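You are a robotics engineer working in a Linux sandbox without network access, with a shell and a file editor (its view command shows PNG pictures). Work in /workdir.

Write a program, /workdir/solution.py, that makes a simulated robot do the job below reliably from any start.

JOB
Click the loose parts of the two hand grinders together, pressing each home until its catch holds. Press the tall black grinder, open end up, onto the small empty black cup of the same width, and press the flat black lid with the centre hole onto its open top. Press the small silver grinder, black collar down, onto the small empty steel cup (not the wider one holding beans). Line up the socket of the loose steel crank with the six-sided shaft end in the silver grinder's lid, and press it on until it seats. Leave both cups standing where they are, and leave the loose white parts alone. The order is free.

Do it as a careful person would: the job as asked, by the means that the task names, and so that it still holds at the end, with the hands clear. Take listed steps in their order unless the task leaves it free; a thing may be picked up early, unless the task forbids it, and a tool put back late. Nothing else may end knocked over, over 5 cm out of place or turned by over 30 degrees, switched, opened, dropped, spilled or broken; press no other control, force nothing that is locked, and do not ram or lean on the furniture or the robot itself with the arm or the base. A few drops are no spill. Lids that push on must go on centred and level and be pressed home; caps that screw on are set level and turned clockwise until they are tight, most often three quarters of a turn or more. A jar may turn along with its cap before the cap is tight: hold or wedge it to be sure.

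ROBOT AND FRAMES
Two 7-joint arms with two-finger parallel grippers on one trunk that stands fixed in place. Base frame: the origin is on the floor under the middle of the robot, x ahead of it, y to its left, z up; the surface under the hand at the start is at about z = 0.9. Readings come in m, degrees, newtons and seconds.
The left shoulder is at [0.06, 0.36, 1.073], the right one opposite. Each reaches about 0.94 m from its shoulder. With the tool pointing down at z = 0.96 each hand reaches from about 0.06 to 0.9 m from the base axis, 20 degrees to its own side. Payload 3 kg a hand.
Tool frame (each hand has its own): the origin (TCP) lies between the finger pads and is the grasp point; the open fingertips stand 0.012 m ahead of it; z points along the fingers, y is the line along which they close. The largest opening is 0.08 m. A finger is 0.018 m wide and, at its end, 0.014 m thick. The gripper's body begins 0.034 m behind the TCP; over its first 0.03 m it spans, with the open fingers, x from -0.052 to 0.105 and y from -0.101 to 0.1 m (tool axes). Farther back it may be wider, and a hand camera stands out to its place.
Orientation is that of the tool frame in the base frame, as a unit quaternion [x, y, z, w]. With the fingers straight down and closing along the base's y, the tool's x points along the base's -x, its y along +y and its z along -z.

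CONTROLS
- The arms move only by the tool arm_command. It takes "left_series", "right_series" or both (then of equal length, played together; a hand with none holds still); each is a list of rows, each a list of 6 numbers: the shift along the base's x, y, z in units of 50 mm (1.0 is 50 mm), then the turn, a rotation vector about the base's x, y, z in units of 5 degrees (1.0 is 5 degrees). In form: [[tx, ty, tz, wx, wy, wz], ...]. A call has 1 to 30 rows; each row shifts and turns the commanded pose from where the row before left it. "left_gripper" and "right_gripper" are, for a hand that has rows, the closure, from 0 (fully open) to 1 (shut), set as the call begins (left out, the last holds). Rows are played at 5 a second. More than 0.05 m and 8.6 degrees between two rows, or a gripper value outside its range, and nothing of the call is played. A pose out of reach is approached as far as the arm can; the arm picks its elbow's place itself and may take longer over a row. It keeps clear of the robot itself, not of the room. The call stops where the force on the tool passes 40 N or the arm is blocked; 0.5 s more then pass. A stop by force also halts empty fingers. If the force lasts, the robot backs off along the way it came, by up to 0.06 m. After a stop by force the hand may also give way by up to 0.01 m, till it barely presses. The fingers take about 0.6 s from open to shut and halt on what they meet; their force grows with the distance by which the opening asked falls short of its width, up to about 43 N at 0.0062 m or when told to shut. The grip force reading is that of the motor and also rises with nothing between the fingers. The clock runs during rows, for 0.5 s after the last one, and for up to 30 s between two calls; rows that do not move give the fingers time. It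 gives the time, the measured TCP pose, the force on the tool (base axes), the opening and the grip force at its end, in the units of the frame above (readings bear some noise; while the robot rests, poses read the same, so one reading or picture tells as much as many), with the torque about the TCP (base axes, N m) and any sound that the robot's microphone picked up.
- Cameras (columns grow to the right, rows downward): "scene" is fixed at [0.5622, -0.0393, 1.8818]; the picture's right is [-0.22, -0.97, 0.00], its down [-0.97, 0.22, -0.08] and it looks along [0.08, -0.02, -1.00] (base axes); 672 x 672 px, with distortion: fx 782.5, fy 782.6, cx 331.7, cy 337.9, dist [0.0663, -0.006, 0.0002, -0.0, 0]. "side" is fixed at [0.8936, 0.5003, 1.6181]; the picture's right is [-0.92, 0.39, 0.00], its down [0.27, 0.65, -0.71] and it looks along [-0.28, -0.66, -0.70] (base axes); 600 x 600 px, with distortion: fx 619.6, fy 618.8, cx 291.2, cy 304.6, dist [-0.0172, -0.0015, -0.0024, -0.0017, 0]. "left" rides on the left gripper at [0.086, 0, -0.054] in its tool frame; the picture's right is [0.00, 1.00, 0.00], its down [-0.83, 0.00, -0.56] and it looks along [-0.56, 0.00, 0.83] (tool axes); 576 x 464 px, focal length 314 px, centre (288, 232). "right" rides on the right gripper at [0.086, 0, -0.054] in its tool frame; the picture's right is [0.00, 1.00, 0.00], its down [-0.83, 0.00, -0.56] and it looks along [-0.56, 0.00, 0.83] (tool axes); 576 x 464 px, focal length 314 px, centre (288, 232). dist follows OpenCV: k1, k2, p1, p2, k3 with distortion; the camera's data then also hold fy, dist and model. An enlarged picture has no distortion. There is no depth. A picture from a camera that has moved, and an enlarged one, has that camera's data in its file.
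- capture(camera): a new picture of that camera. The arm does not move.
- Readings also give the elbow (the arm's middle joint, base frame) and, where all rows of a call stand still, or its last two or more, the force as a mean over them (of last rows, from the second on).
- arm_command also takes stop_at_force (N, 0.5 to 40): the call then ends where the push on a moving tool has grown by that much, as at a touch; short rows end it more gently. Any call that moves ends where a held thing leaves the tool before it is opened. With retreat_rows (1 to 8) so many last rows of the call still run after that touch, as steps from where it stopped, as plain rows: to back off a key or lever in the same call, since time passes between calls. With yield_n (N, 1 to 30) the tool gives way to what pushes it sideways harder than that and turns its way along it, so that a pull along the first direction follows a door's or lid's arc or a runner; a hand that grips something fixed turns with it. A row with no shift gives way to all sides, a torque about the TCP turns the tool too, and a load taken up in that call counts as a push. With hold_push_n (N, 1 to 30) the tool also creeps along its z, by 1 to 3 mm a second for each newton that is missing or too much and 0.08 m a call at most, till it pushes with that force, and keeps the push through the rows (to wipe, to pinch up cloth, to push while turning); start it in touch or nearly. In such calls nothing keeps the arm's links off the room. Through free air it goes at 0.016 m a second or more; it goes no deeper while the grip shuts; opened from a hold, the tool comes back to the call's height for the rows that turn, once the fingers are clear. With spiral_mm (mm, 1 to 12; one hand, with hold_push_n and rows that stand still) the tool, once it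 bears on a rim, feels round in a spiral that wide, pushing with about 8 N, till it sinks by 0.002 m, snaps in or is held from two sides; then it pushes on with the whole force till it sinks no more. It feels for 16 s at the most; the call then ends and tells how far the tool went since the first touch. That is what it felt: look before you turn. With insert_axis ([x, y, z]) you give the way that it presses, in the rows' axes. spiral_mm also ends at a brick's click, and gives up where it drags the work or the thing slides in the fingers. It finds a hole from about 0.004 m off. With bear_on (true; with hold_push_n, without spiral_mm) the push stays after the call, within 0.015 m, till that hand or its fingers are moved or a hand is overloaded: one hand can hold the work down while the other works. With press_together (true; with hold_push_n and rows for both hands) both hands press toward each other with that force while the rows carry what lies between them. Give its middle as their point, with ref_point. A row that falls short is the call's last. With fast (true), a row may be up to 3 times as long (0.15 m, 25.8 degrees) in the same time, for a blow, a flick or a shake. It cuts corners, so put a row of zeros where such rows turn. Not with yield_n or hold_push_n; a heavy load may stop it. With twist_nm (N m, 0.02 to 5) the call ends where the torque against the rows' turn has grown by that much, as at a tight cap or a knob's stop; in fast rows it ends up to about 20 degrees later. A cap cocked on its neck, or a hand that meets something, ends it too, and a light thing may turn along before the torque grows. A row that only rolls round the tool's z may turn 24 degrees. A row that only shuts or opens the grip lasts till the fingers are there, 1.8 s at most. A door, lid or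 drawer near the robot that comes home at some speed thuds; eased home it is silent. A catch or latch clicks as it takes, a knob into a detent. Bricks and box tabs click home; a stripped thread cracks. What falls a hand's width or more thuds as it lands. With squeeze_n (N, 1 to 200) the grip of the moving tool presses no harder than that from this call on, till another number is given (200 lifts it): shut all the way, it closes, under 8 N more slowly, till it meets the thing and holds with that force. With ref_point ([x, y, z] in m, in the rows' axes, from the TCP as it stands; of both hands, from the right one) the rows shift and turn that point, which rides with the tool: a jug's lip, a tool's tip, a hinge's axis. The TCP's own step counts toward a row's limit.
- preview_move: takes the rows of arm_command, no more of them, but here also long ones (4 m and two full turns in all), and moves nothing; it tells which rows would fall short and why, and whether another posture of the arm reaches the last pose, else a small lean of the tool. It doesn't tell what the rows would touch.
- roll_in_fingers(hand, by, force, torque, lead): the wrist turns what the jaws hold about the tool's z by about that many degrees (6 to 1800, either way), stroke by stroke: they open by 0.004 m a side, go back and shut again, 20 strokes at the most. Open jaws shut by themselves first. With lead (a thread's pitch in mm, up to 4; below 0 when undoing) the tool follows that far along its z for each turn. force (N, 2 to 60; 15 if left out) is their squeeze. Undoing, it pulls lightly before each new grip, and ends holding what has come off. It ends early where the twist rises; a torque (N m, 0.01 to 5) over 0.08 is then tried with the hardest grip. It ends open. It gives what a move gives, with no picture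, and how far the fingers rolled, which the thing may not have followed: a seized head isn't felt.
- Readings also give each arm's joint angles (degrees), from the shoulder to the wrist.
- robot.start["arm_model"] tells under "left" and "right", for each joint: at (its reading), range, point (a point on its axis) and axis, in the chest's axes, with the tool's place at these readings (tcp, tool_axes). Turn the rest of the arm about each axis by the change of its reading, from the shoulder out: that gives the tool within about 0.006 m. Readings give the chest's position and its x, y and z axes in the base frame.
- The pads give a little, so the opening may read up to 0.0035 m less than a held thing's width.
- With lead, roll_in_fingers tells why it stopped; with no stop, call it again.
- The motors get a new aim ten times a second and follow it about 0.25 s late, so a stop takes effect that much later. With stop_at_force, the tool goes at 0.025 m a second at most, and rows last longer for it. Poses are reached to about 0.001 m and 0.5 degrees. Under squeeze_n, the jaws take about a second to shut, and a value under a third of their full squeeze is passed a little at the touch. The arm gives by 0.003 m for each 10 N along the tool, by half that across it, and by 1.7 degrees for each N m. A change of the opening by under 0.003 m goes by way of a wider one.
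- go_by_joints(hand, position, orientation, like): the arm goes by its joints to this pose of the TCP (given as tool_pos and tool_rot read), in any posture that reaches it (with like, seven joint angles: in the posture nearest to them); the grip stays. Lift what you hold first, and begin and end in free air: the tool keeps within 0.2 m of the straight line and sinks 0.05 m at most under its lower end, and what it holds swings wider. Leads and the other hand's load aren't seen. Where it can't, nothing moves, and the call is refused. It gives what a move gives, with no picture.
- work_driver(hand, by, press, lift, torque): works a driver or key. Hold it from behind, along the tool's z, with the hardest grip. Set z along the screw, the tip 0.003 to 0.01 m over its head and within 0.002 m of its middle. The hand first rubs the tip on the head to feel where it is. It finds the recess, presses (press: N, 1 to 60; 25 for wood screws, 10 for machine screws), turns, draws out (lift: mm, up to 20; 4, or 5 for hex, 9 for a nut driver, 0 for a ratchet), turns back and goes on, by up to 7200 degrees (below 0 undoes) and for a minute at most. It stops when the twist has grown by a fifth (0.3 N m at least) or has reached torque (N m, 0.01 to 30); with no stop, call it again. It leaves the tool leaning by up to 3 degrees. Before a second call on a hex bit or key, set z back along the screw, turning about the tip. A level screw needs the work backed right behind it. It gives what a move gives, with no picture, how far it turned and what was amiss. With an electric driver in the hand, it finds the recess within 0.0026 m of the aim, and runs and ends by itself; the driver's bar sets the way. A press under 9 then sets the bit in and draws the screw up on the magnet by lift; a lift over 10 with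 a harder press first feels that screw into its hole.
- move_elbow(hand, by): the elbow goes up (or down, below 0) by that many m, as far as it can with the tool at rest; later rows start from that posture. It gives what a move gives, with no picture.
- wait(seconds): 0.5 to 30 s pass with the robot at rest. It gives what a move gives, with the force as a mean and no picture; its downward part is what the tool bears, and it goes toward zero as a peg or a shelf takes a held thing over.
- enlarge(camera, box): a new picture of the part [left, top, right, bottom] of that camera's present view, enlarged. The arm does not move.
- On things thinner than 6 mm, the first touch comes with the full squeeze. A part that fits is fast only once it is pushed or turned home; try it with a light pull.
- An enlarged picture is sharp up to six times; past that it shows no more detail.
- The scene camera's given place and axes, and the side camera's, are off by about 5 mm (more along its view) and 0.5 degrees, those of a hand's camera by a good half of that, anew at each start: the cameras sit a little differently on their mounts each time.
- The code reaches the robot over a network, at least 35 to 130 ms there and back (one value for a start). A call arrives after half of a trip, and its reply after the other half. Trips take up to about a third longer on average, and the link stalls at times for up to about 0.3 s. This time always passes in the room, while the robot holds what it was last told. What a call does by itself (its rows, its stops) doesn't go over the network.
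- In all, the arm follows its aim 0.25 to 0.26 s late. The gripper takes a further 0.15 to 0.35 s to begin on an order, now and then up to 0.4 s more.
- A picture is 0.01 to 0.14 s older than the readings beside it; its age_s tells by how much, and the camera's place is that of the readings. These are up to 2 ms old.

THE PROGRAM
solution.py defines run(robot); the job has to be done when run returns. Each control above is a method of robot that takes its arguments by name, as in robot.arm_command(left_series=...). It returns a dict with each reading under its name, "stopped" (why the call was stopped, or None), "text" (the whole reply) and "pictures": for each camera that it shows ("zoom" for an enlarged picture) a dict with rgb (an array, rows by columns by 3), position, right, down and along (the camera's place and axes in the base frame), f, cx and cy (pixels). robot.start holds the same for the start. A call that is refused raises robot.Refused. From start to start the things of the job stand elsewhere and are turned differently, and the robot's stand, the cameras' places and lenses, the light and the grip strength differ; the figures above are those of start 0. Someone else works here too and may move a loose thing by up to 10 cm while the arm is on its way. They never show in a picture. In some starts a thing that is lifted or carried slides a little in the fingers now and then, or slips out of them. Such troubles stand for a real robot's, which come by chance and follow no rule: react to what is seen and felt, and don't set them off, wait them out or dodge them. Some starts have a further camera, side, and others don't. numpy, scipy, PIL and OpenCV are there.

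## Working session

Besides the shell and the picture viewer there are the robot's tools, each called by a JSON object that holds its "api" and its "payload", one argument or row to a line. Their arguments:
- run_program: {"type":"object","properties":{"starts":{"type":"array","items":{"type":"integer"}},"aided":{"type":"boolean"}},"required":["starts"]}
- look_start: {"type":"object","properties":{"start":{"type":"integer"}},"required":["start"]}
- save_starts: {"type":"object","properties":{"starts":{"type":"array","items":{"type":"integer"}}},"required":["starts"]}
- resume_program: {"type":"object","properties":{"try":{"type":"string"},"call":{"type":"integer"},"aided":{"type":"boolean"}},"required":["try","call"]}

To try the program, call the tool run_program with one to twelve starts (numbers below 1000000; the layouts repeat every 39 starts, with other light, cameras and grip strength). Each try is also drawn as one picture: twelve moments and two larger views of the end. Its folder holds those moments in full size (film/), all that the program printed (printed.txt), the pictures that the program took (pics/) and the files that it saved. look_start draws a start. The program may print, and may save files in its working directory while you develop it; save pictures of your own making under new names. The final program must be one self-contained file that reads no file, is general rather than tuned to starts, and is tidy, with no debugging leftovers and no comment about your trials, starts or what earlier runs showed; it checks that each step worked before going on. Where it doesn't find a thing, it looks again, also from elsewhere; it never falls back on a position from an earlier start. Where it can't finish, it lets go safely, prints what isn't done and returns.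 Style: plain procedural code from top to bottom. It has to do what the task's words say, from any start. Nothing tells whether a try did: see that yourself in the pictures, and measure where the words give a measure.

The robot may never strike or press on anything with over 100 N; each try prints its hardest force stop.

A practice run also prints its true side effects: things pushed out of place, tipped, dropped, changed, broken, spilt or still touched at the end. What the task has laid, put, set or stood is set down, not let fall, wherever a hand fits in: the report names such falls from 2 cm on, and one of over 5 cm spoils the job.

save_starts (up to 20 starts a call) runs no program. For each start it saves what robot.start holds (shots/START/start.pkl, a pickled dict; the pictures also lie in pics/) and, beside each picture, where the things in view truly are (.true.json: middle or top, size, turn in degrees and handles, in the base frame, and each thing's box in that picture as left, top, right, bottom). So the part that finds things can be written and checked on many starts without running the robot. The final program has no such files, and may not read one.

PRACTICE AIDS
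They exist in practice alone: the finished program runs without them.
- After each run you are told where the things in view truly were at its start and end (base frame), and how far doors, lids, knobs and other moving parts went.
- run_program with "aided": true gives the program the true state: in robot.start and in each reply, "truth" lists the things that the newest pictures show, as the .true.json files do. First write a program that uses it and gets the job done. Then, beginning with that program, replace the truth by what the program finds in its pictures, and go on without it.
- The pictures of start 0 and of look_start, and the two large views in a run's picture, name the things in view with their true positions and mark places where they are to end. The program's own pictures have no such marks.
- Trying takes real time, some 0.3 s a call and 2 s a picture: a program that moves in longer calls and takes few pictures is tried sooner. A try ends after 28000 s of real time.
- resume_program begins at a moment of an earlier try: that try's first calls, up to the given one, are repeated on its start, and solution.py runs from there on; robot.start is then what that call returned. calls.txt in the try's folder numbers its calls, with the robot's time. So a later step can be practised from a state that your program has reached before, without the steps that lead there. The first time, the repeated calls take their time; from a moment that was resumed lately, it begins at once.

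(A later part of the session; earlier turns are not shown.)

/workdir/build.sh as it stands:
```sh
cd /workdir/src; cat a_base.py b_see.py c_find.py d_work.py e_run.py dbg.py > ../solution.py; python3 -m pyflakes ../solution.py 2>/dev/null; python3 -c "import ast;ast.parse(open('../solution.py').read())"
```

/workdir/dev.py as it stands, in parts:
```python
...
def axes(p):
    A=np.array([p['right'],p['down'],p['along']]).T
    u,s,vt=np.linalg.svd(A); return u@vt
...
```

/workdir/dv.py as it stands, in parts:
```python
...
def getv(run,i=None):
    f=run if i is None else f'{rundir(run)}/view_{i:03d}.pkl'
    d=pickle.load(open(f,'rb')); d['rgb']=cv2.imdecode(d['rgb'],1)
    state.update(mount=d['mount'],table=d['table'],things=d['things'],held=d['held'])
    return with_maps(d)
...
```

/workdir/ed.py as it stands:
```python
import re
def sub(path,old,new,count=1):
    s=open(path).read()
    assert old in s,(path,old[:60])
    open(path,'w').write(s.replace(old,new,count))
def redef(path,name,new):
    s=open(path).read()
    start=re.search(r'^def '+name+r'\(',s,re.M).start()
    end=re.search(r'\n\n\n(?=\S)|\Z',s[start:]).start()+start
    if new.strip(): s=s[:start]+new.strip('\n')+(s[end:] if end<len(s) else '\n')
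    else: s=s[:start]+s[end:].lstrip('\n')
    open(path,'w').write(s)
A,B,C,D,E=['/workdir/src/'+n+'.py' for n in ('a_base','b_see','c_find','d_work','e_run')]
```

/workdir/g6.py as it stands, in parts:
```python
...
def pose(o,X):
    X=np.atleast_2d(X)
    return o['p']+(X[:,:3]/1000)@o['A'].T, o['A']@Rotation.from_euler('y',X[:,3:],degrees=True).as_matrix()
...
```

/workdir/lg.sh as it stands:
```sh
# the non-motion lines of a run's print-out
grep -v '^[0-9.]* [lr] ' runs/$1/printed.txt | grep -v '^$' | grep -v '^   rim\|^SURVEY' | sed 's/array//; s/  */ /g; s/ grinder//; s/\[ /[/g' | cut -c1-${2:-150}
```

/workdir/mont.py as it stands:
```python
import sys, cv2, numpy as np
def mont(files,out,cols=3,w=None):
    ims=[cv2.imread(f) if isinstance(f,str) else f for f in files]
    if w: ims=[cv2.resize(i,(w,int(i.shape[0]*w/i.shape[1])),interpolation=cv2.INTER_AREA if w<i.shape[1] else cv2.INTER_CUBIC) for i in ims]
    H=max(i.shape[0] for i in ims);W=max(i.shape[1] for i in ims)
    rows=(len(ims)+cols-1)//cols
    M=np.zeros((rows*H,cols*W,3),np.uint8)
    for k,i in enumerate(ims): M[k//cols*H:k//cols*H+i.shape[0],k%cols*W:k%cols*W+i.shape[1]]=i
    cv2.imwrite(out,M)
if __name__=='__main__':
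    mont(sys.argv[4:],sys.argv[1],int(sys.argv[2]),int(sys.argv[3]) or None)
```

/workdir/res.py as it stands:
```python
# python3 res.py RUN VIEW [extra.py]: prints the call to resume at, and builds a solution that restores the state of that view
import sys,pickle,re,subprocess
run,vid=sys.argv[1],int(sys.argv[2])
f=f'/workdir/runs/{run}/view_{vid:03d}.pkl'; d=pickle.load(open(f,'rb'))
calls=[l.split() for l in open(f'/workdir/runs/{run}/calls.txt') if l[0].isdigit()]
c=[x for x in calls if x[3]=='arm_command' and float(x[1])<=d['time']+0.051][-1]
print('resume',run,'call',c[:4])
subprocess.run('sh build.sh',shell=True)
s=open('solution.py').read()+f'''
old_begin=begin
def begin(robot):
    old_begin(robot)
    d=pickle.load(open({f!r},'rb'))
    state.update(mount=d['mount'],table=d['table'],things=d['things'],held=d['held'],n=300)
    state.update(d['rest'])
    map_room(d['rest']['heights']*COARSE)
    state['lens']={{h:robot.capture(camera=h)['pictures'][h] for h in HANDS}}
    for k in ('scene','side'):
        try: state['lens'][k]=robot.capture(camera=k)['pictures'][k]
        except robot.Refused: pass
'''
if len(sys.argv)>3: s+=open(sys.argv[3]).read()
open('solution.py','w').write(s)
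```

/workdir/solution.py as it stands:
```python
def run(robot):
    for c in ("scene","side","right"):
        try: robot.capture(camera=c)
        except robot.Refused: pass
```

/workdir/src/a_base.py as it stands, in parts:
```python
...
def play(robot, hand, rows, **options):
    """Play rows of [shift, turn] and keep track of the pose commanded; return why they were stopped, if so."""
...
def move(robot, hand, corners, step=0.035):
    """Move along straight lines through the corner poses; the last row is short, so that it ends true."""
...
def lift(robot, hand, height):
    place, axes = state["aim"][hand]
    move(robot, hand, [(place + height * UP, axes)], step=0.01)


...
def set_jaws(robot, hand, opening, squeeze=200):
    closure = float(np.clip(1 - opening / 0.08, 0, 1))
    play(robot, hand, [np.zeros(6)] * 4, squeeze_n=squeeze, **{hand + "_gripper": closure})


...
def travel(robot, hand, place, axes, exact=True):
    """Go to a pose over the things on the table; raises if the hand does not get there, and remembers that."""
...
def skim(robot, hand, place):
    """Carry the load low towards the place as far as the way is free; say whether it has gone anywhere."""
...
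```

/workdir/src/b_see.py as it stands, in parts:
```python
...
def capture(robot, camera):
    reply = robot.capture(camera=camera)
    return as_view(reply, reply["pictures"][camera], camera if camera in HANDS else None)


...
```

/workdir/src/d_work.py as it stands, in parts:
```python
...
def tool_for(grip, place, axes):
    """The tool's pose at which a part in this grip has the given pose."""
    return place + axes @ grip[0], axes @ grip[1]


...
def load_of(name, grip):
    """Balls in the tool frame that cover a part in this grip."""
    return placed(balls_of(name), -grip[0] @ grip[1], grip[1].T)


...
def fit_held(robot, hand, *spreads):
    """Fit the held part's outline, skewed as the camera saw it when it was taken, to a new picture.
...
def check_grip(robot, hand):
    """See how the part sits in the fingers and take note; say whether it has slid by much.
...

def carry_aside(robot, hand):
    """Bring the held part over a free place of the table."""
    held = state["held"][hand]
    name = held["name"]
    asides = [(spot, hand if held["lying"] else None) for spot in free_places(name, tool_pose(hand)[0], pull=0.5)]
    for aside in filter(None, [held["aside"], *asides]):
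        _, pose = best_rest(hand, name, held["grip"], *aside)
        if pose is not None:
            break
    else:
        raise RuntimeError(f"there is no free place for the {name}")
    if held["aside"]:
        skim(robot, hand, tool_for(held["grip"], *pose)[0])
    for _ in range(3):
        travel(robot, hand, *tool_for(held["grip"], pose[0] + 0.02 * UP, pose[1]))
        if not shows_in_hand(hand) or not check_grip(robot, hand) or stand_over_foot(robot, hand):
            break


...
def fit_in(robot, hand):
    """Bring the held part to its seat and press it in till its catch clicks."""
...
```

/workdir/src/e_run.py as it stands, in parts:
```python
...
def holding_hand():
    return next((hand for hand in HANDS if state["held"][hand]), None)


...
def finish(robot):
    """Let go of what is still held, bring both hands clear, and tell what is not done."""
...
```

```bash
cd /workdir; rm -rf src_old10; cp -r src src_old10; python3 - <<'E'
from ed import *
sub(D,'''def carry_aside(robot, hand):
''','''def draw_out(robot, hand, place, axes):
    """Carry a crank that may have swung down high over everything, and come to the pose on a slant that levels it."""
    held = state["held"][hand]
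    held["balls"] = np.array([[0, 0, 0, HANGING["crank"] - 0.028]])
    try:
        travel(robot, hand, place + 0.1 * (UP - np.cross(UP, axes[:, 1])), axes, exact=False)
    finally:
        held["balls"] = load_of("crank", held["grip"])
    move(robot, hand, [(place, axes)], step=0.008)


def carry_aside(robot, hand):
''')
sub(D,'''        skim(robot, hand, tool_for(held["grip"], *pose)[0])
    for _ in range(3):
''','''        skim(robot, hand, tool_for(held["grip"], *pose)[0])
    elif name == "crank":
        draw_out(robot, hand, *tool_for(held["grip"], pose[0] + 0.02 * UP, pose[1]))
    for _ in range(3):
''')
E
cat src/x_t11.py src/x_p5.py src/dbg.py; sh lg.sh 055_start96 | tail -22
```

```text
old_begin=begin
def begin(robot):
    old_begin(robot)
    state['lens']={h:robot.capture(camera=h)['pictures'][h] for h in HANDS}
    for k in ('scene','side'):
        try: state['lens'][k]=robot.capture(camera=k)['pictures'][k]
        except robot.Refused: pass
    state['loose']=LOOSE
PATIENCE=5
PATIENCE=5
import pickle, os  #DBG
np.set_printoptions(precision=4, suppress=True, linewidth=200)  #DBG
def trace(hand, r, options):  #DBG
    extra = [l[:150] for l in r['text'].split('\n') if not l.startswith(('time_s', 'left_', 'right_', 'chest', 'stopped')) and 'joints allow' not in l]  #DBG
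    print(f"{r['time_s']:.1f}", hand[0], *r[hand + '_tool_pos'], tool_angles(hand, *tool_pose(hand)).round(1), 'F', *r[hand + '_contact_force'], 'T', *r[hand + '_torque'], 'g', r[hand + '_finger_gap'], 'e', ((tool_pose(hand)[0] - state['aim'][hand][0]) * 1000).round(1), 'J', *np.round(r[hand + '_joint angles']).astype(int), 'E', *np.round(r[hand + '_elbow'], 3), options or '', (r['stopped'] or '')[:330], extra or '')  #DBG
def keep(view):  #DBG
    state['n'] = state.get('n', 0) + 1  #DBG
    view['id'] = state['n']  #DBG
    d = dict(view, truth=state['truth'], mount={k: v.copy() for k, v in state['mount'].items()}, table=state['table'], time=state['reply']['time_s'], held=pickle.loads(pickle.dumps(state['held'])), things=pickle.loads(pickle.dumps(state['things'])), gap=view['hand'] and opening_of(view['hand']))  #DBG
    d['rest'] = {k: state[k] for k in ('loose', 'clutter', 'outline', 'tables', 'calibrated', 'doubts', 'setbacks', 'unreached') if k in state}  #DBG
    d['rest']['heights'] = (state['room'] < 0).sum(0).astype(np.uint8)  #DBG
    d['rgb'] = cv2.imencode('.png', view['rgb'])[1]  #DBG
    pickle.dump(d, open(f"view_{state['n']:03d}.pkl", 'wb'))  #DBG
TN={'black grinder':'tall coffee grinder','silver grinder':'small coffee grinder','lid':'tall grinder lid','crank':'small grinder crank handle'}  #DBG
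def true_grip(hand):  #DBG
    p, A = held_pose(hand)  #DBG
    return [('TRUE', ((np.array(t['centre']) - p) @ A * 1000).round(1), t.get('yaw'), t.get('tilt')) for t in state['truth'] or [] if t['name'] == TN[state['held'][hand]['name']]]  #DBG
def show(robot, hand, name):  #DBG
    for t in state['truth'] or []:  #DBG
        if t['name'] == TN[name]: print('   TRUE', name, state['n'], t['centre'], t.get('yaw'), t.get('tilt'))  #DBG
 again steel cup 69 [0.33 0.05 0. ] 0.0 0.45 0.25
FEEL silver [-0. -0. 0.] [0.4 0.1 -0. ]
PRESS 12 [618.5 -218.8 1008.9] 1
LEFT silver [0.9 -0.2 -0. ]
the silver has clicked onto the steel cup
DONE silver
PLAN crank right -5 42 42 None
 top silver [616.02 -219.13 1035.32 23.15] 0.073
 shaft 29.2 0.78 []
 lying crank 72 [560. -177.93 915.35] (np.float64(89.9), [-0.2, 0.0, 1.0]) 0.66 [0.65 0.64 0.64]
 again crank 74 [0.01 0.18 -1.5 ] 0.3 0.65 0.37
 grip crank 75 tip [0.06 0.25 -0.82] turn [0.1 0.5 0. ] 0.56 0.11 []
 grip crank 76 tip [0.22 -0.02 0.06] turn [0.1 -0.8 -0.1] 0.58 0.51 []
 again silver 77 [0.16 0.28 0. ] 0.0 0.58 0.49
FEEL crank [-0. -0. 0.] [0.8 -0. 3.7]
PRESS 8 [618.2 -218.8 1049.1] 0
LEFT crank [1.1 -0.2 3.7]
PRESS 12 [616.4 -218.7 1053.4] 1
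HOME crank [1.2 0.9 1.8] True
the crank has clicked onto the silver
DONE crank
END set() 1 4 
```

```bash
cd /workdir; cat > src/x_t12.py <<'E'
PATIENCE=5
old_run=run
def run(robot):
    begin(robot)
    hand=holding_hand()
    lift(robot,hand,0.02)
    for sq in (6,4,3,2,1.5,1):
        set_jaws(robot,hand,0,squeeze=sq)
        play(robot,hand,[np.zeros(6)]*5)
        place,axes,score,stay=fit_held(robot,hand,[0.0006, 0.0003, 0.006, 0.2, 15, 0.2])
        if stay<0.2: break
    set_jaws(robot,hand,0)
    capture(robot,"scene")
    while state["loose"] and state["setbacks"] < PATIENCE:
        try:
            if holding_hand() and state["setbacks"]==0:
                check_grip(robot,hand); fit_in(robot,hand)
            else: (recover if holding_hand() or "lost over seat" in state else work)(robot)
        except (RuntimeError, ValueError, KeyError, robot.Refused) as trouble:
            print("setback:", trouble)
            state["setbacks"] += 1
    finish(robot)
    print(" "*3000)
E
python3 res.py 055_start96 76 src/x_t12.py
```

```text
resume 055_start96 call ['260', '587.1', 's', 'arm_command']
```

{"api": "resume_program", "payload": {
  "try": "055_start96",
  "call": 260
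}}

```text
start 96: the program ran to its end; ended at 993 s after 158 calls; force stops 0; side effects: grinder crank tipped; picture: runs/058_start96/film.png
truly, at the start (base frame, m): tall grinder catch cup middle [0.57, 0.106, 0.926], turned 166.0 degrees; tall coffee grinder middle [0.71, 0.01, 0.973], turned 90.0 degrees; small grinder catch cup middle [0.617, -0.219, 0.926], turned 81.0 degrees; small grinder hex drive middle [0.69, -0.25, 0.998], turned 90.0 degrees; small grinder lid middle [0.69, -0.25, 1.0], turned 90.0 degrees; tall grinder shaft middle [0.71, 0.01, 0.957], turned to -0.0 degrees (shut 0.0, open 360.0); small coffee grinder middle [0.69, -0.25, 0.961], turned 90.0 degrees; tall grinder lid middle [0.67, 0.28, 0.906], turned 90.0 degrees; tall grinder ring burr middle [0.71, 0.01, 0.918], turned 90.0 degrees; tall grinder cone burr middle [0.71, 0.01, 0.918], turned 90.0 degrees; small grinder crank handle middle [0.56, -0.131, 0.902], turned 90.0 degrees; plunger middle [0.599, 0.455, 1.023], turned 110.0 degrees; small grinder crank knob middle [0.56, -0.08, 0.923], turned to -0.0 degrees (shut 0.0, open 360.0); glass succulent planter middle [0.59, -0.56, 0.942], turned 90.0 degrees; coffee press middle [0.59, 0.48, 0.986], turned 110.0 degrees; steel dosing cup middle [0.95, 0.17, 0.93], turned 90.0 degrees
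truly, at the end (base frame, m): tall grinder catch cup middle [0.57, 0.106, 0.926], turned 166.0 degrees; tall coffee grinder middle [0.57, 0.106, 1.002], turned 85.0 degrees; small grinder catch cup middle [0.616, -0.219, 0.926], turned 81.0 degrees; small grinder hex drive middle [0.616, -0.219, 1.027], turned 90.0 degrees; plunger middle [0.599, 0.455, 1.023], turned 110.0 degrees; small grinder lid middle [0.616, -0.219, 1.03], turned 90.0 degrees; coffee press middle [0.59, 0.48, 0.986], turned 110.0 degrees; tall grinder lid middle [0.57, 0.106, 1.054], turned 50.0 degrees; small coffee grinder middle [0.616, -0.219, 0.99], turned 90.0 degrees; small grinder crank handle middle [0.61, -0.298, 0.91], turned -57.0 degrees; glass succulent planter middle [0.59, -0.56, 0.942], turned 90.0 degrees; small grinder crank knob middle [0.661, -0.321, 0.913], turned to 219.8 degrees (shut 0.0, open 360.0)
truly, parts that move: tall grinder shaft turns from 0 (shut) to 360 (open) degrees: -0 at the start, -0 to -0 on the way, -0 at the end; small grinder crank knob turns from 0 (shut) to 360 (open) degrees: -0 at the start, -0 to 239.5 on the way, 219.8 at the end; kitchen scale tare button slides from 0 (shut) to 2 (open) mm: -0 at the start, -0 to -0 on the way, -0 at the end
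```

```bash
cd /workdir; sh lg.sh 058_start96 | head -70; cut -c1-150 runs/058_start96/printed.txt | sed -n 1,50p
```

```text
 grip crank 301 tip [3.06 -0.86 -3.55] turn [-0.1 -11.3 -0.1] 0.17 0.0 []
 found silver [0.618 -0.218 1.035] 0.41 1.2
setback: the crank slipped out of the fingers
 found lid [0.57 0.108 1.061] 0.5 0.61
 found silver [0.616 -0.218 1.035] 0.53 1.37
 lying crank 316 [561.34 -306.77 907.07] (np.float64(115.9), [0.04, -1.0, 0.02]) 0.53 [0.51 0.5 0.5 0.32 0.27 0.27 0.26]
 again crank 318 [-0.56 -0.04 -0.17] 0.1 0.59 0.39
setback: the crank has been turned over and has to be found again
 found lid [0.57 0.106 1.061] 0.49 0.56
 found silver [0.618 -0.218 1.035] 0.54 1.52
 lying crank 329 [598.55 -309.68 915.41] (np.float64(-48.4), [-0.2, 0.0, 0.98]) 0.76 [0.74 0.73 0.72 0.28 0.28 0.26 0.26]
PLAN crank right -5 6 6 None
 top silver [616.12 -219.25 1035.57 23.11] 0.084
 shaft 30.3 0.76 []
 lying crank 333 [598.68 -309.74 915.88] (np.float64(-48.5), [-0.2, 0.0, 0.98]) 0.66 [0.64 0.63 0.63]
 again crank 335 [0.04 -0.13 -1.79] 0.1 0.62 0.37
 grip crank 336 tip [-0.16 0.12 -1. ] turn [0. 0.6 -0.2] 0.59 0.24 []
setback: the crank slipped out of the fingers
 found lid [0.57 0.106 1.061] 0.5 0.6
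 found silver [0.616 -0.218 1.036] 0.53 1.48
 lying crank 347 [586.69 -256.02 907.68] (np.float64(-56.0), [0.04, -1.0, 0.02]) 0.47 [0.4 0.4 0.37 0.28 0.27 0.26 0.24]
setback: no loose part can be reached
not done: the crank is not on the silver
 
589.6 r 0.6201 -0.2173 1.1057 [29.2 -0.   5.4] F -0.2 -0.3 0.0 T 0.02 0.02 0.01 g 0.0129 e [ 1.1  1.  -0.5] J -34 11 52 103 -10 76 -8 E 0.188 -0.366 1
591.0 r 0.6197 -0.2178 1.1057 [29.2 -0.   5.4] F -0.2 0.4 -0.2 T 0.02 -0.01 -0.01 g 0.0135 e [ 0.3  0.1 -0.3] J -34 11 52 103 -10 76 -8 E 0.186 -0.367
592.6 r 0.6197 -0.2178 1.1057 [29.2 -0.   5.4] F 0.5 -1.0 -0.5 T 0.01 -0.03 0.02 g 0.0135 e [ 0.3  0.1 -0.3] J -34 11 52 103 -10 76 -8 E 0.186 -0.367 
   grip crank 301 tip [ 3.06 -0.86 -3.55] turn [ -0.1 -11.3  -0.1] 0.17 0.0 []
594.8 r 0.6196 -0.2177 1.1065 [29.2 -0.   5.4] F 1.1 -0.1 -0.5 T 0.03 0.03 0.01 g 0.0131 e [0.2 0.2 0.5] J -34 11 52 103 -10 76 -8 E 0.186 -0.367 1.37
597.0 r 0.6187 -0.2179 1.188 [29.2  0.   5.6] F -0.7 -0.4 -0.4 T -0.01 -0.01 -0.03 g 0.0131 e [-0.9 -0.2 -1.8] J -33 10 52 92 -8 87 -9 E 0.183 -0.361 
599.4 r 0.6502 -0.2847 1.221 [29.2 -0.1  9.7] F 0.2 -0.8 -1.3 T 0.0 -0.01 -0.03 g 0.0131 e [0.3 0.1 1.2] J -29 19 48 76 -16 100 -13 E 0.224 -0.385 1.3
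601.7 r 0.6251 -0.2144 1.2205 [29.2 -0.1  9.7] F 0.6 0.0 -0.2 T -0.01 0.0 -0.02 g 0.0131 e [-0.3  1.8  0.7] J -27 17 52 79 -15 100 -6 E 0.217 -0.366 1
604.1 r 0.5902 -0.1532 1.2215 [29.2 -0.1  9.7] F 0.0 0.1 0.0 T -0.01 0.04 -0.02 g 0.0131 e [0.9 0.2 1.7] J -24 14 54 83 -11 98 0 E 0.201 -0.346 1.367 
   found silver grinder [ 0.618 -0.218  1.035] 0.41 1.2
607.4 r 0.6463 -0.2004 1.1128 [34.   0.2 29.7] F 0.0 -0.6 1.0 T -0.02 -0.03 0.01 g 0.0 e [ 1.  -1.2 -2. ] J -9 39 44 63 -28 117 -5 E 0.311 -0.341 1.28
setback: the crank slipped out of the fingers
609.2 r 0.6377 -0.2028 1.1881 [34.   0.1 29.8] F 0.1 -0.3 -0.4 T -0.01 -0.03 -0.01 g 0.0 e [ 1.   0.2 -1.7] J -3 40 42 48 -29 129 -8 E 0.314 -0.318 1.
612.4 r 0.3818 -0.3624 1.2499 [ 0.1 -0.1  0. ] F -0.4 0.7 -0.2 T -0.02 0.03 -0.01 g 0.0 e [ 1.8 -2.4  0.1] J -36 -46 22 129 16 95 -19 E -0.061 -0.229 
614.8 l 0.38 0.3599 1.2497 [0.1 0.1 0.2] F -0.7 0.2 -0.5 T 0.0 -0.02 0.01 g 0.0796 e [-0.1  0.1  0. ] J 0 -42 0 130 0 92 0 E -0.089 0.358 1.362 {'sque
617.0 l 0.5007 0.3588 1.2448 [-9.9  0.1  9.9] F 0.5 0.0 -1.1 T -0.01 0.0 0.0 g 0.0796 e [ 0.1 -0.1  0. ] J 2 -14 -1 107 -2 97 -9 E 0.06 0.361 1.403   
620.2 l 0.563 0.104 1.2451 [ 0.2  0.  10. ] F -0.8 -0.4 -0.8 T -0.04 -0.01 -0.01 g 0.0796 e [1.2 1.5 0.3] J 13 8 14 81 3 100 27 E 0.182 0.313 1.375   
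626.8 l 0.7552 0.1066 1.2447 [-179.8    0.    22.1] F 0.4 -0.2 -0.4 T 0.0 0.0 -0.01 g 0.0796 e [-2.6  0.6 -0.1] J 0 26 31 68 -24 71 -149 E 0.259 0.316
629.9 l 0.7603 0.3717 1.2439 [-169.9    0.1   22.1] F -0.4 0.0 -0.4 T 0.02 0.01 0.01 g 0.0796 e [-1.6 -2.3 -0.9] J -22 14 25 83 -12 63 -165 E 0.214 0.
636.1 l 0.3802 0.3612 1.2493 [ 0.2  0.1 -0.1] F 0.7 0.1 0.7 T 0.03 0.02 0.0 g 0.0796 e [ 0.2  1.2 -0.5] J -33 -46 20 130 14 94 -17 E -0.069 0.244 1.34
638.1 r 0.3814 -0.3622 1.2496 [ 0.1 -0.1  0. ] F 0.9 0.1 0.0 T -0.01 0.02 0.01 g 0.0794 e [ 0.7 -1.2 -0.2] J -36 -47 22 130 16 95 -19 E -0.061 -0.229 
640.3 r 0.4948 -0.3717 1.2461 [10.1  0.1 10.1] F -0.5 -0.4 -0.3 T 0.02 -0.03 0.0 g 0.0794 e [-1.9  0.8  1.3] J -38 -18 31 108 6 98 -19 E 0.061 -0.308 
643.7 r 0.5602 -0.0978 1.2439 [ 0.2  0.2 10.1] F -0.4 -0.4 -0.2 T -0.03 0.03 0.01 g 0.0794 e [-0.5  0.6 -0.9] J -21 13 54 81 -5 100 33 E 0.196 -0.339 
650.2 r 0.7605 -0.1 1.2456 [180.    0.2  22. ] F 0.4 0.6 0.3 T -0.05 -0.01 -0.01 g 0.0794 e [-0.2 -0.4  0.8] J -17 42 71 62 -54 82 -140 E 0.304 -0.354
653.4 r 0.7523 -0.3706 1.2441 [169.8   0.1  22. ] F 0.7 0.2 0.2 T 0.0 -0.04 -0.02 g 0.0794 e [ 0.5 -2.  -0.7] J -60 35 83 83 -46 73 -148 E 0.23 -0.481
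659.6 r 0.3783 -0.3594 1.2505 [ 0.1 -0.  -0.2] F -0.3 -0.5 0.3 T 0.0 -0.01 0.0 g 0.0794 e [-1.7  0.6  0.7] J -130 52 151 129 -23 98 28 E -0.039 -0.544
665.1 r 0.3804 -0.3601 1.2502 [ 0.1  0.1 -0. ] F 0.2 -0.1 0.2 T -0.01 0.02 0.02 g 0.0794 e [0. 0. 0.] J 0 -42 0 130 0 92 0 E -0.089 -0.36 1.364 {'join
   found lid [0.57  0.108 1.061] 0.5 0.61
   found silver grinder [ 0.616 -0.218  1.035] 0.53 1.37
676.2 r 0.5355 -0.2932 0.9886 [-88.   -0.4  30.1] F 0.6 0.4 0.4 T 0.01 -0.03 0.0 g 0.0794 e [ 1.8  1.1 -0.7] J -8 -3 8 136 38 55 63 E 0.127 -0.359 1.3
681.2 r 0.5233 -0.2603 0.9959 [12.2 -0.2  0. ] F 0.6 0.1 -0.3 T 0.0 0.02 -0.03 g 0.0794 e [-0.3  0.4 -0.5] J 0 -7 12 138 2 48 -1 E 0.1 -0.342 1.396   
   lying crank 316 [ 561.34 -306.77  907.07] (np.float64(115.9), [0.04, -1.0, 0.02]) 0.53 [0.51 0.5  0.5  0.32 0.27 0.27 0.26]
711.1 r 0.4901 -0.2344 0.9932 [205.6   0.   20. ] F 0.5 -0.7 -0.3 T -0.02 -0.06 -0.02 g 0.0794 e [-2.   0.5 -0.2] J 32 -18 -18 157 -4 20 -187 E 0.052 
712.3 r 0.4904 -0.2341 0.9621 [205.6   0.   20. ] F 0.0 0.9 0.6 T -0.02 -0.02 -0.02 g 0.0794 e [-1.7  0.8  2. ] J 34 -13 -19 158 -2 14 -189 E 0.079 -0
714.1 r 0.4903 -0.2342 0.9621 [205.6   0.   20. ] F -1.3 0.5 0.0 T -0.03 0.01 -0.01 g 0.0437 e [-1.1  0.4  1.2] J 34 -13 -19 158 -2 14 -189 E 0.079 -0
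   again crank 318 [-0.56 -0.04 -0.17] 0.1 0.59 0.39
717.2 r 0.4912 -0.2348 0.9152 [205.6   0.1  20.1] F 0.7 -0.7 -0.3 T 0.04 0.01 0.0 g 0.0437 e [-0.2 -0.2 -0.7] J 42 -4 -26 159 11 5 -199 E 0.122 -0.356
719.6 r 0.4913 -0.2347 0.9151 [205.6   0.2  20. ] F -0.8 0.3 0.6 T -0.02 0.01 0.0 g 0.0276 e [-0.1 -0.1 -0.8] J 42 -4 -25 159 11 5 -199 E 0.12 -0.355 
722.9 r 0.4913 -0.2345 1.0234 [205.5  -0.3  19.8] F 0.5 0.0 -0.4 T 0.0 0.01 0.01 g 0.0275 e [-0.1  0.1 -0.5] J 32 -22 -18 155 -6 26 -186 E 0.034 -0.40
729.1 r 0.5904 -0.3033 1.0233 [131.6   0.4 -29.9] F -0.3 0.7 -0.4 T -0.02 0.0 -0.02 g 0.0275 e [-0.4  2.1  0.5] J 15 13 -18 108 25 83 -143 E 0.209 -0.
730.7 r 0.5959 -0.3099 1.0146 [131.6   0.4 -29.9] F -0.2 -0.4 0.1 T -0.03 0.0 -0.02 g 0.0271 e [-0.1  0.6 -8.4] J 15 14 -18 108 25 82 -144 E 0.218 -0.
732.3 r 0.6014 -0.3156 1.0072 [131.6   0.4 -29.9] F 0.5 -0.2 -0.7 T 0.0 -0.01 0.01 g 0.0271 e [ 0.1  0.2 -7.4] J 14 16 -18 107 25 82 -145 E 0.227 -0.3
733.9 r 0.6061 -0.3219 1.0024 [131.5   0.3 -30.1] F -0.2 -0.1 0.5 T 0.06 0.02 0.01 g 0.0271 e [-0.7 -0.4 -4.8] J 13 17 -18 106 25 82 -146 E 0.232 -0.3
735.5 r 0.6126 -0.3277 0.9985 [131.5   0.3 -30.1] F 0.9 -0.6 1.1 T -0.01 0.03 -0.01 g 0.027 e [ 1.1  0.1 -3.9] J 13 19 -18 104 26 83 -146 E 0.236 -0.3
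737.1 r 0.6182 -0.3338 0.9935 [131.5   0.3 -30.1] F 0.5 -0.8 -0.2 T 0.01 0.0 0.03 g 0.027 e [ 0.2 -0.2 -5. ] J 12 20 -18 103 26 83 -147 E 0.242 -0.347
738.7 r 0.623 -0.3392 0.988 [131.5   0.3 -30.1] F -0.4 0.9 0.2 T 0.04 0.04 -0.01 g 0.027 e [-0.6  0.5 -5.5] J 11 21 -18 102 26 83 -148 E 0.249 -0.345 
740.3 r 0.6285 -0.3457 0.9824 [131.5   0.3 -30.1] F 0.3 0.4 0.3 T 0.04 0.03 0.0 g 0.0269 e [ 0.1 -0.6 -5.6] J 11 23 -18 101 26 83 -148 E 0.257 -0.35 1
741.9 r 0.6339 -0.3521 0.9748 [131.5   0.3 -30.1] F 0.0 -0.3 0.5 T -0.01 0.05 -0.01 g 0.0271 e [ 0.  -0.5 -7.6] J 10 24 -18 99 26 83 -149 E 0.262 -0.3
743.5 r 0.6394 -0.3572 0.9672 [131.5   0.3 -30.1] F 0.5 -0.7 0.2 T 0.03 -0.01 0.01 g 0.0267 e [ 0.1  0.8 -7.6] J 9 26 -18 98 26 83 -150 E 0.273 -0.351
745.1 r 0.6448 -0.3637 0.959 [131.5   0.3 -30.1] F 1.1 0.5 -0.2 T 0.01 0.01 0.03 g 0.0267 e [ 0.  -0.6 -8.2] J 9 28 -18 97 27 83 -150 E 0.279 -0.352 1
```

View /workdir/runs/058_start96/film.png

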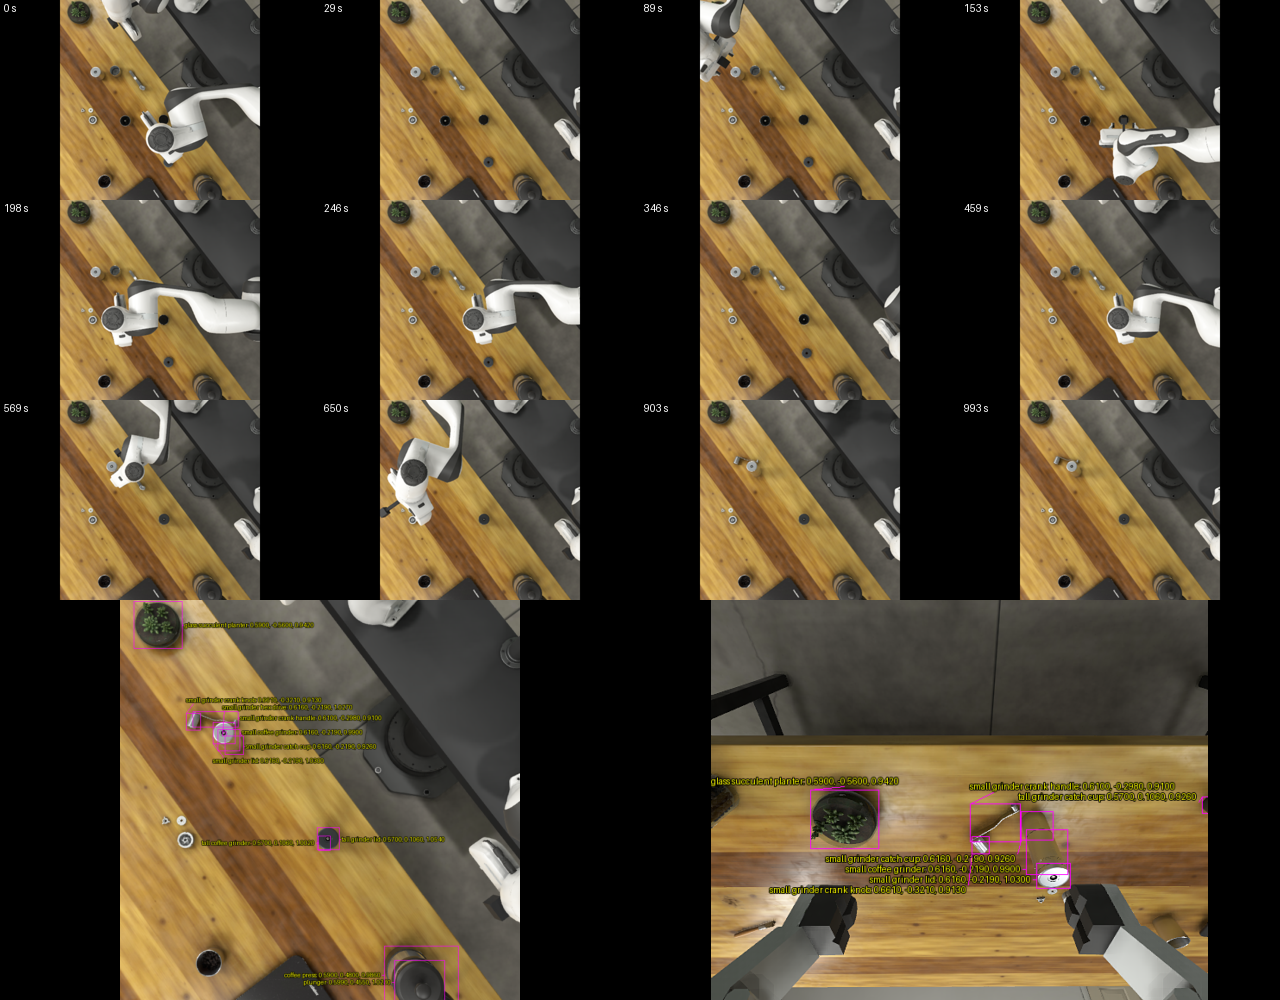

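```bash
cd /workdir; for s in 97 98 99 100 101 106; do echo $s $(grep -ac SLID runs/055_start$s/printed.txt) $(grep -a "grip crank" runs/055_start$s/printed.txt | tail -1) $(grep -a "PLAN crank" runs/055_start$s/printed.txt | tail -1); done; sed -i 's/    hand=holding_hand()/    hand=holding_hand(); state["setbacks"]=0/; s/^PATIENCE=5/PATIENCE=3/' src/x_t12.py
```

```text
97 0 grip crank 59 tip [ 0.55 0.06 -0.47] turn [0. 0.3 0.1] 0.64 0.58 [] PLAN crank right 0 2 2 None
98 0 grip crank 60 tip [ 0.14 0.02 -0.06] turn [-0.1 0.1 -0. ] 0.63 0.61 [] PLAN crank right 35 22 22 None
99 2 grip crank 61 tip [ 0.35 -0.16 -0.08] turn [0.1 0.4 0. ] 0.57 0.48 [] PLAN crank right 30 15 15 None
100 0 grip crank 58 tip [ 0.03 0.14 -0.1 ] turn [0. 0.9 0.1] 0.53 0.47 [] PLAN crank right 35 23 23 None
101 1 grip crank 59 tip [-0.37 -0.01 -0.08] turn [ 0.2 0.4 -0.1] 0.57 0.4 [] PLAN crank right 35 32 32 None
106 0 grip crank 72 tip [ 0.19 -0.04 -0.08] turn [ 0. -0.2 -0. ] 0.73 0.72 [] PLAN crank right 5 5 5 None
```

```bash
cd /workdir; python3 res.py 055_start97 59 src/x_t12.py
```

```text
resume 055_start97 call ['189', '420.8', 's', 'arm_command']
```

{"api": "resume_program", "payload": {
  "try": "055_start97",
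  "call": 189
}}

```text
start 97: the program ran to its end; ended at 646 s after 76 calls; force stops 0; side effects: grinder crank tipped; picture: runs/059_start97/film.png
truly, at the start (base frame, m): tall grinder catch cup middle [0.641, 0.172, 0.926], turned -112.0 degrees; tall coffee grinder middle [0.76, -0.04, 0.973], turned 90.0 degrees; small grinder catch cup middle [0.637, -0.391, 0.926], turned -179.0 degrees; small grinder hex drive middle [0.74, -0.3, 0.998], turned 90.0 degrees; plunger middle [0.649, 0.405, 1.023], turned 110.0 degrees; small grinder crank handle middle [0.61, -0.181, 0.902], turned 90.0 degrees; small grinder crank knob middle [0.61, -0.13, 0.923], turned to -0.0 degrees (shut 0.0, open 360.0); small grinder lid middle [0.74, -0.3, 1.0], turned 90.0 degrees; tall grinder lid middle [0.72, 0.23, 0.906], turned 90.0 degrees; small coffee grinder middle [0.74, -0.3, 0.961], turned 90.0 degrees; coffee press middle [0.64, 0.43, 0.986], turned 110.0 degrees; tall grinder shaft middle [0.76, -0.04, 0.957], turned to -0.0 degrees (shut 0.0, open 360.0); tall grinder ring burr middle [0.76, -0.04, 0.918], turned 90.0 degrees; tall grinder cone burr middle [0.76, -0.04, 0.918], turned 90.0 degrees
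truly, at the end (base frame, m): tall grinder catch cup middle [0.64, 0.172, 0.926], turned -112.0 degrees; tall coffee grinder middle [0.64, 0.172, 1.002], turned 114.0 degrees; small grinder catch cup middle [0.637, -0.391, 0.926], turned -179.0 degrees; small grinder hex drive middle [0.637, -0.391, 1.027], turned 90.0 degrees; plunger middle [0.649, 0.405, 1.023], turned 110.0 degrees; small grinder lid middle [0.637, -0.391, 1.03], turned 90.0 degrees; tall grinder lid middle [0.64, 0.172, 1.055], turned 90.0 degrees; small coffee grinder middle [0.637, -0.391, 0.99], turned 90.0 degrees; coffee press middle [0.64, 0.43, 0.986], turned 110.0 degrees
truly, parts that move: small grinder crank knob turns from 0 (shut) to 360 (open) degrees: -0 at the start, -32 to -0 on the way, -32 at the end; tall grinder shaft turns from 0 (shut) to 360 (open) degrees: -0 at the start, -0 to -0 on the way, 0 at the end; kitchen scale tare button slides from 0 (shut) to 2 (open) mm: -0 at the start, -0 to -0 on the way, -0 at the end
```

```bash
cd /workdir; sh lg.sh 059_start97 | head -40; cut -c1-150 runs/059_start97/printed.txt | sed -n 1,26p; cat > t16.py <<'E'
from dv import *
ims=[]
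for i in (301,303,304):
    d=getv('059_start97',i)
    ims.append(cv2.resize(d['rgb'][:,:,::-1].copy(),(520,420)))
cv2.imwrite('v/a.png',np.hstack(ims))
E
python3 t16.py
```

```text
 grip crank 301 tip [3.33 -0.7 -2.23] turn [-0.1 -12.3 -0.2] 0.21 -0.05 []
 grip crank 303 tip [-7.05 -0.23 4.99] turn [-0. 27.7 -0.6] 0.19 -0.03 []
setback: the crank slipped out of the fingers
 found lid [0.642 0.172 1.061] 0.47 0.7
 found silver [0.638 -0.39 1.036] 0.55 1.32
 lying crank 314 [730.13 -372.91 906.72] (np.float64(-37.0), [0.04, 1.0, 0.02]) 0.55 [0.55 0.55 0.54 0.25 0.23 0.23 0.22]
setback: no loose part can be reached
 found lid [0.642 0.172 1.061] 0.47 0.69
 found silver [0.638 -0.39 1.036] 0.55 1.32
 lying crank 326 [730.14 -372.88 906.83] (np.float64(-37.2), [0.04, 1.0, 0.02]) 0.56 [0.55 0.55 0.55 0.24 0.23 0.23 0.23]
setback: no loose part can be reached
not done: the crank is not on the silver
 
423.2 r 0.6394 -0.3922 1.1073 [-31.1  -0.2  -0.4] F -0.2 0.1 0.1 T 0.01 0.07 -0.03 g 0.0131 e [ 0.4 -0.7 -1.6] J -20 4 18 108 -2 68 29 E 0.164 -0.372 
424.7 r 0.6394 -0.3923 1.1071 [-31.1  -0.2  -0.3] F -1.2 0.6 -0.5 T -0.04 0.05 0.0 g 0.0136 e [ 0.2 -0.5 -1.2] J -20 4 18 108 -2 68 29 E 0.164 -0.372 
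426.3 r 0.6395 -0.3924 1.1078 [-31.1  -0.2  -0.4] F 0.7 0.6 -1.2 T -0.02 0.02 0.01 g 0.0135 e [ 0.3 -0.6 -0.5] J -20 4 18 108 -2 68 29 E 0.164 -0.372 
   grip crank 301 tip [ 3.33 -0.7  -2.23] turn [ -0.1 -12.3  -0.2] 0.21 -0.05 []
428.5 r 0.6396 -0.3924 1.1077 [-31.1  -0.2  -0.4] F 0.4 -0.4 -0.1 T 0.01 0.03 -0.01 g 0.013 e [ 0.4 -0.6 -0.6] J -20 4 18 108 -2 68 29 E 0.164 -0.372 
   grip crank 303 tip [-7.05 -0.23  4.99] turn [-0.  27.7 -0.6] 0.19 -0.03 []
435.6 r 0.7881 -0.4281 1.0407 [-36.2   0.2  11.2] F 0.6 0.2 -0.3 T -0.02 0.0 -0.01 g 0.013 e [-0.9  0.5 -0.7] J -16 48 18 50 -7 92 34 E 0.345 -0.418 1
437.4 r 0.7891 -0.428 1.0414 [-36.2   0.2  11.3] F 0.2 0.3 -0.1 T -0.04 0.01 0.01 g 0.013 e [ 0.1  0.6 -0. ] J -16 49 18 50 -7 93 34 E 0.348 -0.415 1.
440.9 r 0.752 -0.3853 0.9608 [-35.9  -0.3  11.1] F -0.1 0.0 -0.8 T -0.01 0.0 0.0 g 0.0 e [  9.  -12.2  19.4] J -19 40 21 78 -8 74 37 E 0.314 -0.415 1.
443.1 r 0.7435 -0.3725 0.9415 [-35.8   0.1  11. ] F 0.5 0.5 0.5 T -0.02 -0.01 0.04 g 0.0 e [0.5 0.6 0.1] J -18 38 21 83 -7 70 38 E 0.314 -0.411 1.272 
setback: the crank slipped out of the fingers
446.7 r 0.7336 -0.3728 1.1893 [-35.8   0.2  11. ] F -0.3 0.3 1.4 T -0.01 0.01 0.0 g 0.0 e [ 0.1 -0.5 -0.6] J -14 35 20 51 -4 104 38 E 0.305 -0.393 1.2
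450.3 r 0.3805 -0.3584 1.2497 [-0.3  0.1  0.2] F 0.5 0.0 -0.7 T 0.0 0.01 -0.04 g 0.0 e [ 0.5  1.6 -0.2] J -20 -43 13 130 9 93 -10 E -0.081 -0.292 1.35
452.8 l 0.3788 0.3612 1.251 [0.1 0.1 0.3] F 0.7 0.7 -0.5 T 0.0 0.04 0.03 g 0.0802 e [0.  0.1 0. ] J -35 -46 21 129 15 95 -18 E -0.066 0.24 1.346 {'squ
455.0 l 0.4973 0.3553 1.2451 [-9.8 -0.1  9.7] F 0.5 -0.3 -0.1 T -0.01 -0.01 -0.02 g 0.0802 e [-1.2  0.3  0.2] J -36 -18 31 108 6 97 -16 E 0.059 0.308 
458.2 l 0.5583 0.0987 1.2459 [-0.1 -0.1 10.2] F 0.1 -0.3 -0.2 T 0.0 0.01 0.06 g 0.0802 e [ 0.3 -1.2  1. ] J -22 13 55 81 -5 100 33 E 0.194 0.34 1.37  
464.8 l 0.7573 0.1029 1.2449 [-180.1   -0.1   22.1] F -1.1 -1.1 -0.3 T 0.01 -0.02 0.01 g 0.0802 e [-0.   1.6  0. ] J -19 41 71 64 -53 81 -140 E 0.301 
467.9 l 0.7622 0.3583 1.2461 [-170.1    0.1   22.2] F -0.1 0.8 0.7 T 0.01 -0.01 0.0 g 0.0802 e [ 4.1 -0.4  1.2] J -55 36 81 80 -47 74 -148 E 0.238 0.4
474.1 l 0.3803 0.3616 1.2501 [ 0.1 -0.  -0.1] F -0.4 -0.5 0.1 T -0.01 -0.03 0.01 g 0.0802 e [0.3 1.6 0.2] J -132 51 152 129 -22 98 26 E -0.046 0.538 1
479.4 l 0.3802 0.3601 1.25 [-0.2  0.   0. ] F -0.3 0.3 -0.2 T -0.01 0.0 0.02 g 0.0802 e [0. 0. 0.] J 0 -42 0 130 0 92 0 E -0.093 0.362 1.365 {'joints'
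481.4 r 0.3804 -0.3584 1.2492 [-0.3  0.1  0.2] F 0.4 0.7 0.7 T -0.02 0.02 0.0 g 0.0794 e [ 0.2  1.  -0.6] J -20 -43 13 130 9 93 -10 E -0.081 -0.292 1.
483.6 r 0.5006 -0.3622 1.247 [ 9.9 -0.3 10. ] F 0.3 -0.7 0.1 T -0.01 0.01 -0.01 g 0.0794 e [ 0.  -0.3  2.1] J -21 -15 18 107 2 98 -14 E 0.063 -0.333 1
486.8 r 0.555 -0.0939 1.2458 [ 0.1 -0.1 10.1] F -0.1 -0.1 -0.2 T 0.01 0.01 -0.01 g 0.0794 e [-0.9  0.2  0.9] J -5 9 36 81 0 100 30 E 0.183 -0.324 1.37
493.6 r 0.7567 -0.1002 1.2452 [179.9  -0.1  22.3] F -0.2 0.6 0.4 T 0.0 0.01 0.0 g 0.0794 e [-0.9  0.1  0.3] J -14 35 58 65 -42 77 -143 E 0.286 -0.343 
496.9 r 0.7541 -0.3623 1.245 [169.9   0.   22. ] F 0.0 0.0 0.3 T -0.01 0.01 -0.01 g 0.0794 e [-3.8 -1.9  0.1] J -50 22 63 84 -28 66 -155 E 0.214 -0.43
503.1 r 0.3804 -0.3576 1.2492 [ 0.  -0.3  0.1] F -0.5 0.2 -0.2 T 0.0 -0.02 0.0 g 0.0794 e [ 0.4  2.4 -0.7] J -61 -57 34 128 28 103 -34 E -0.011 -0.138
```

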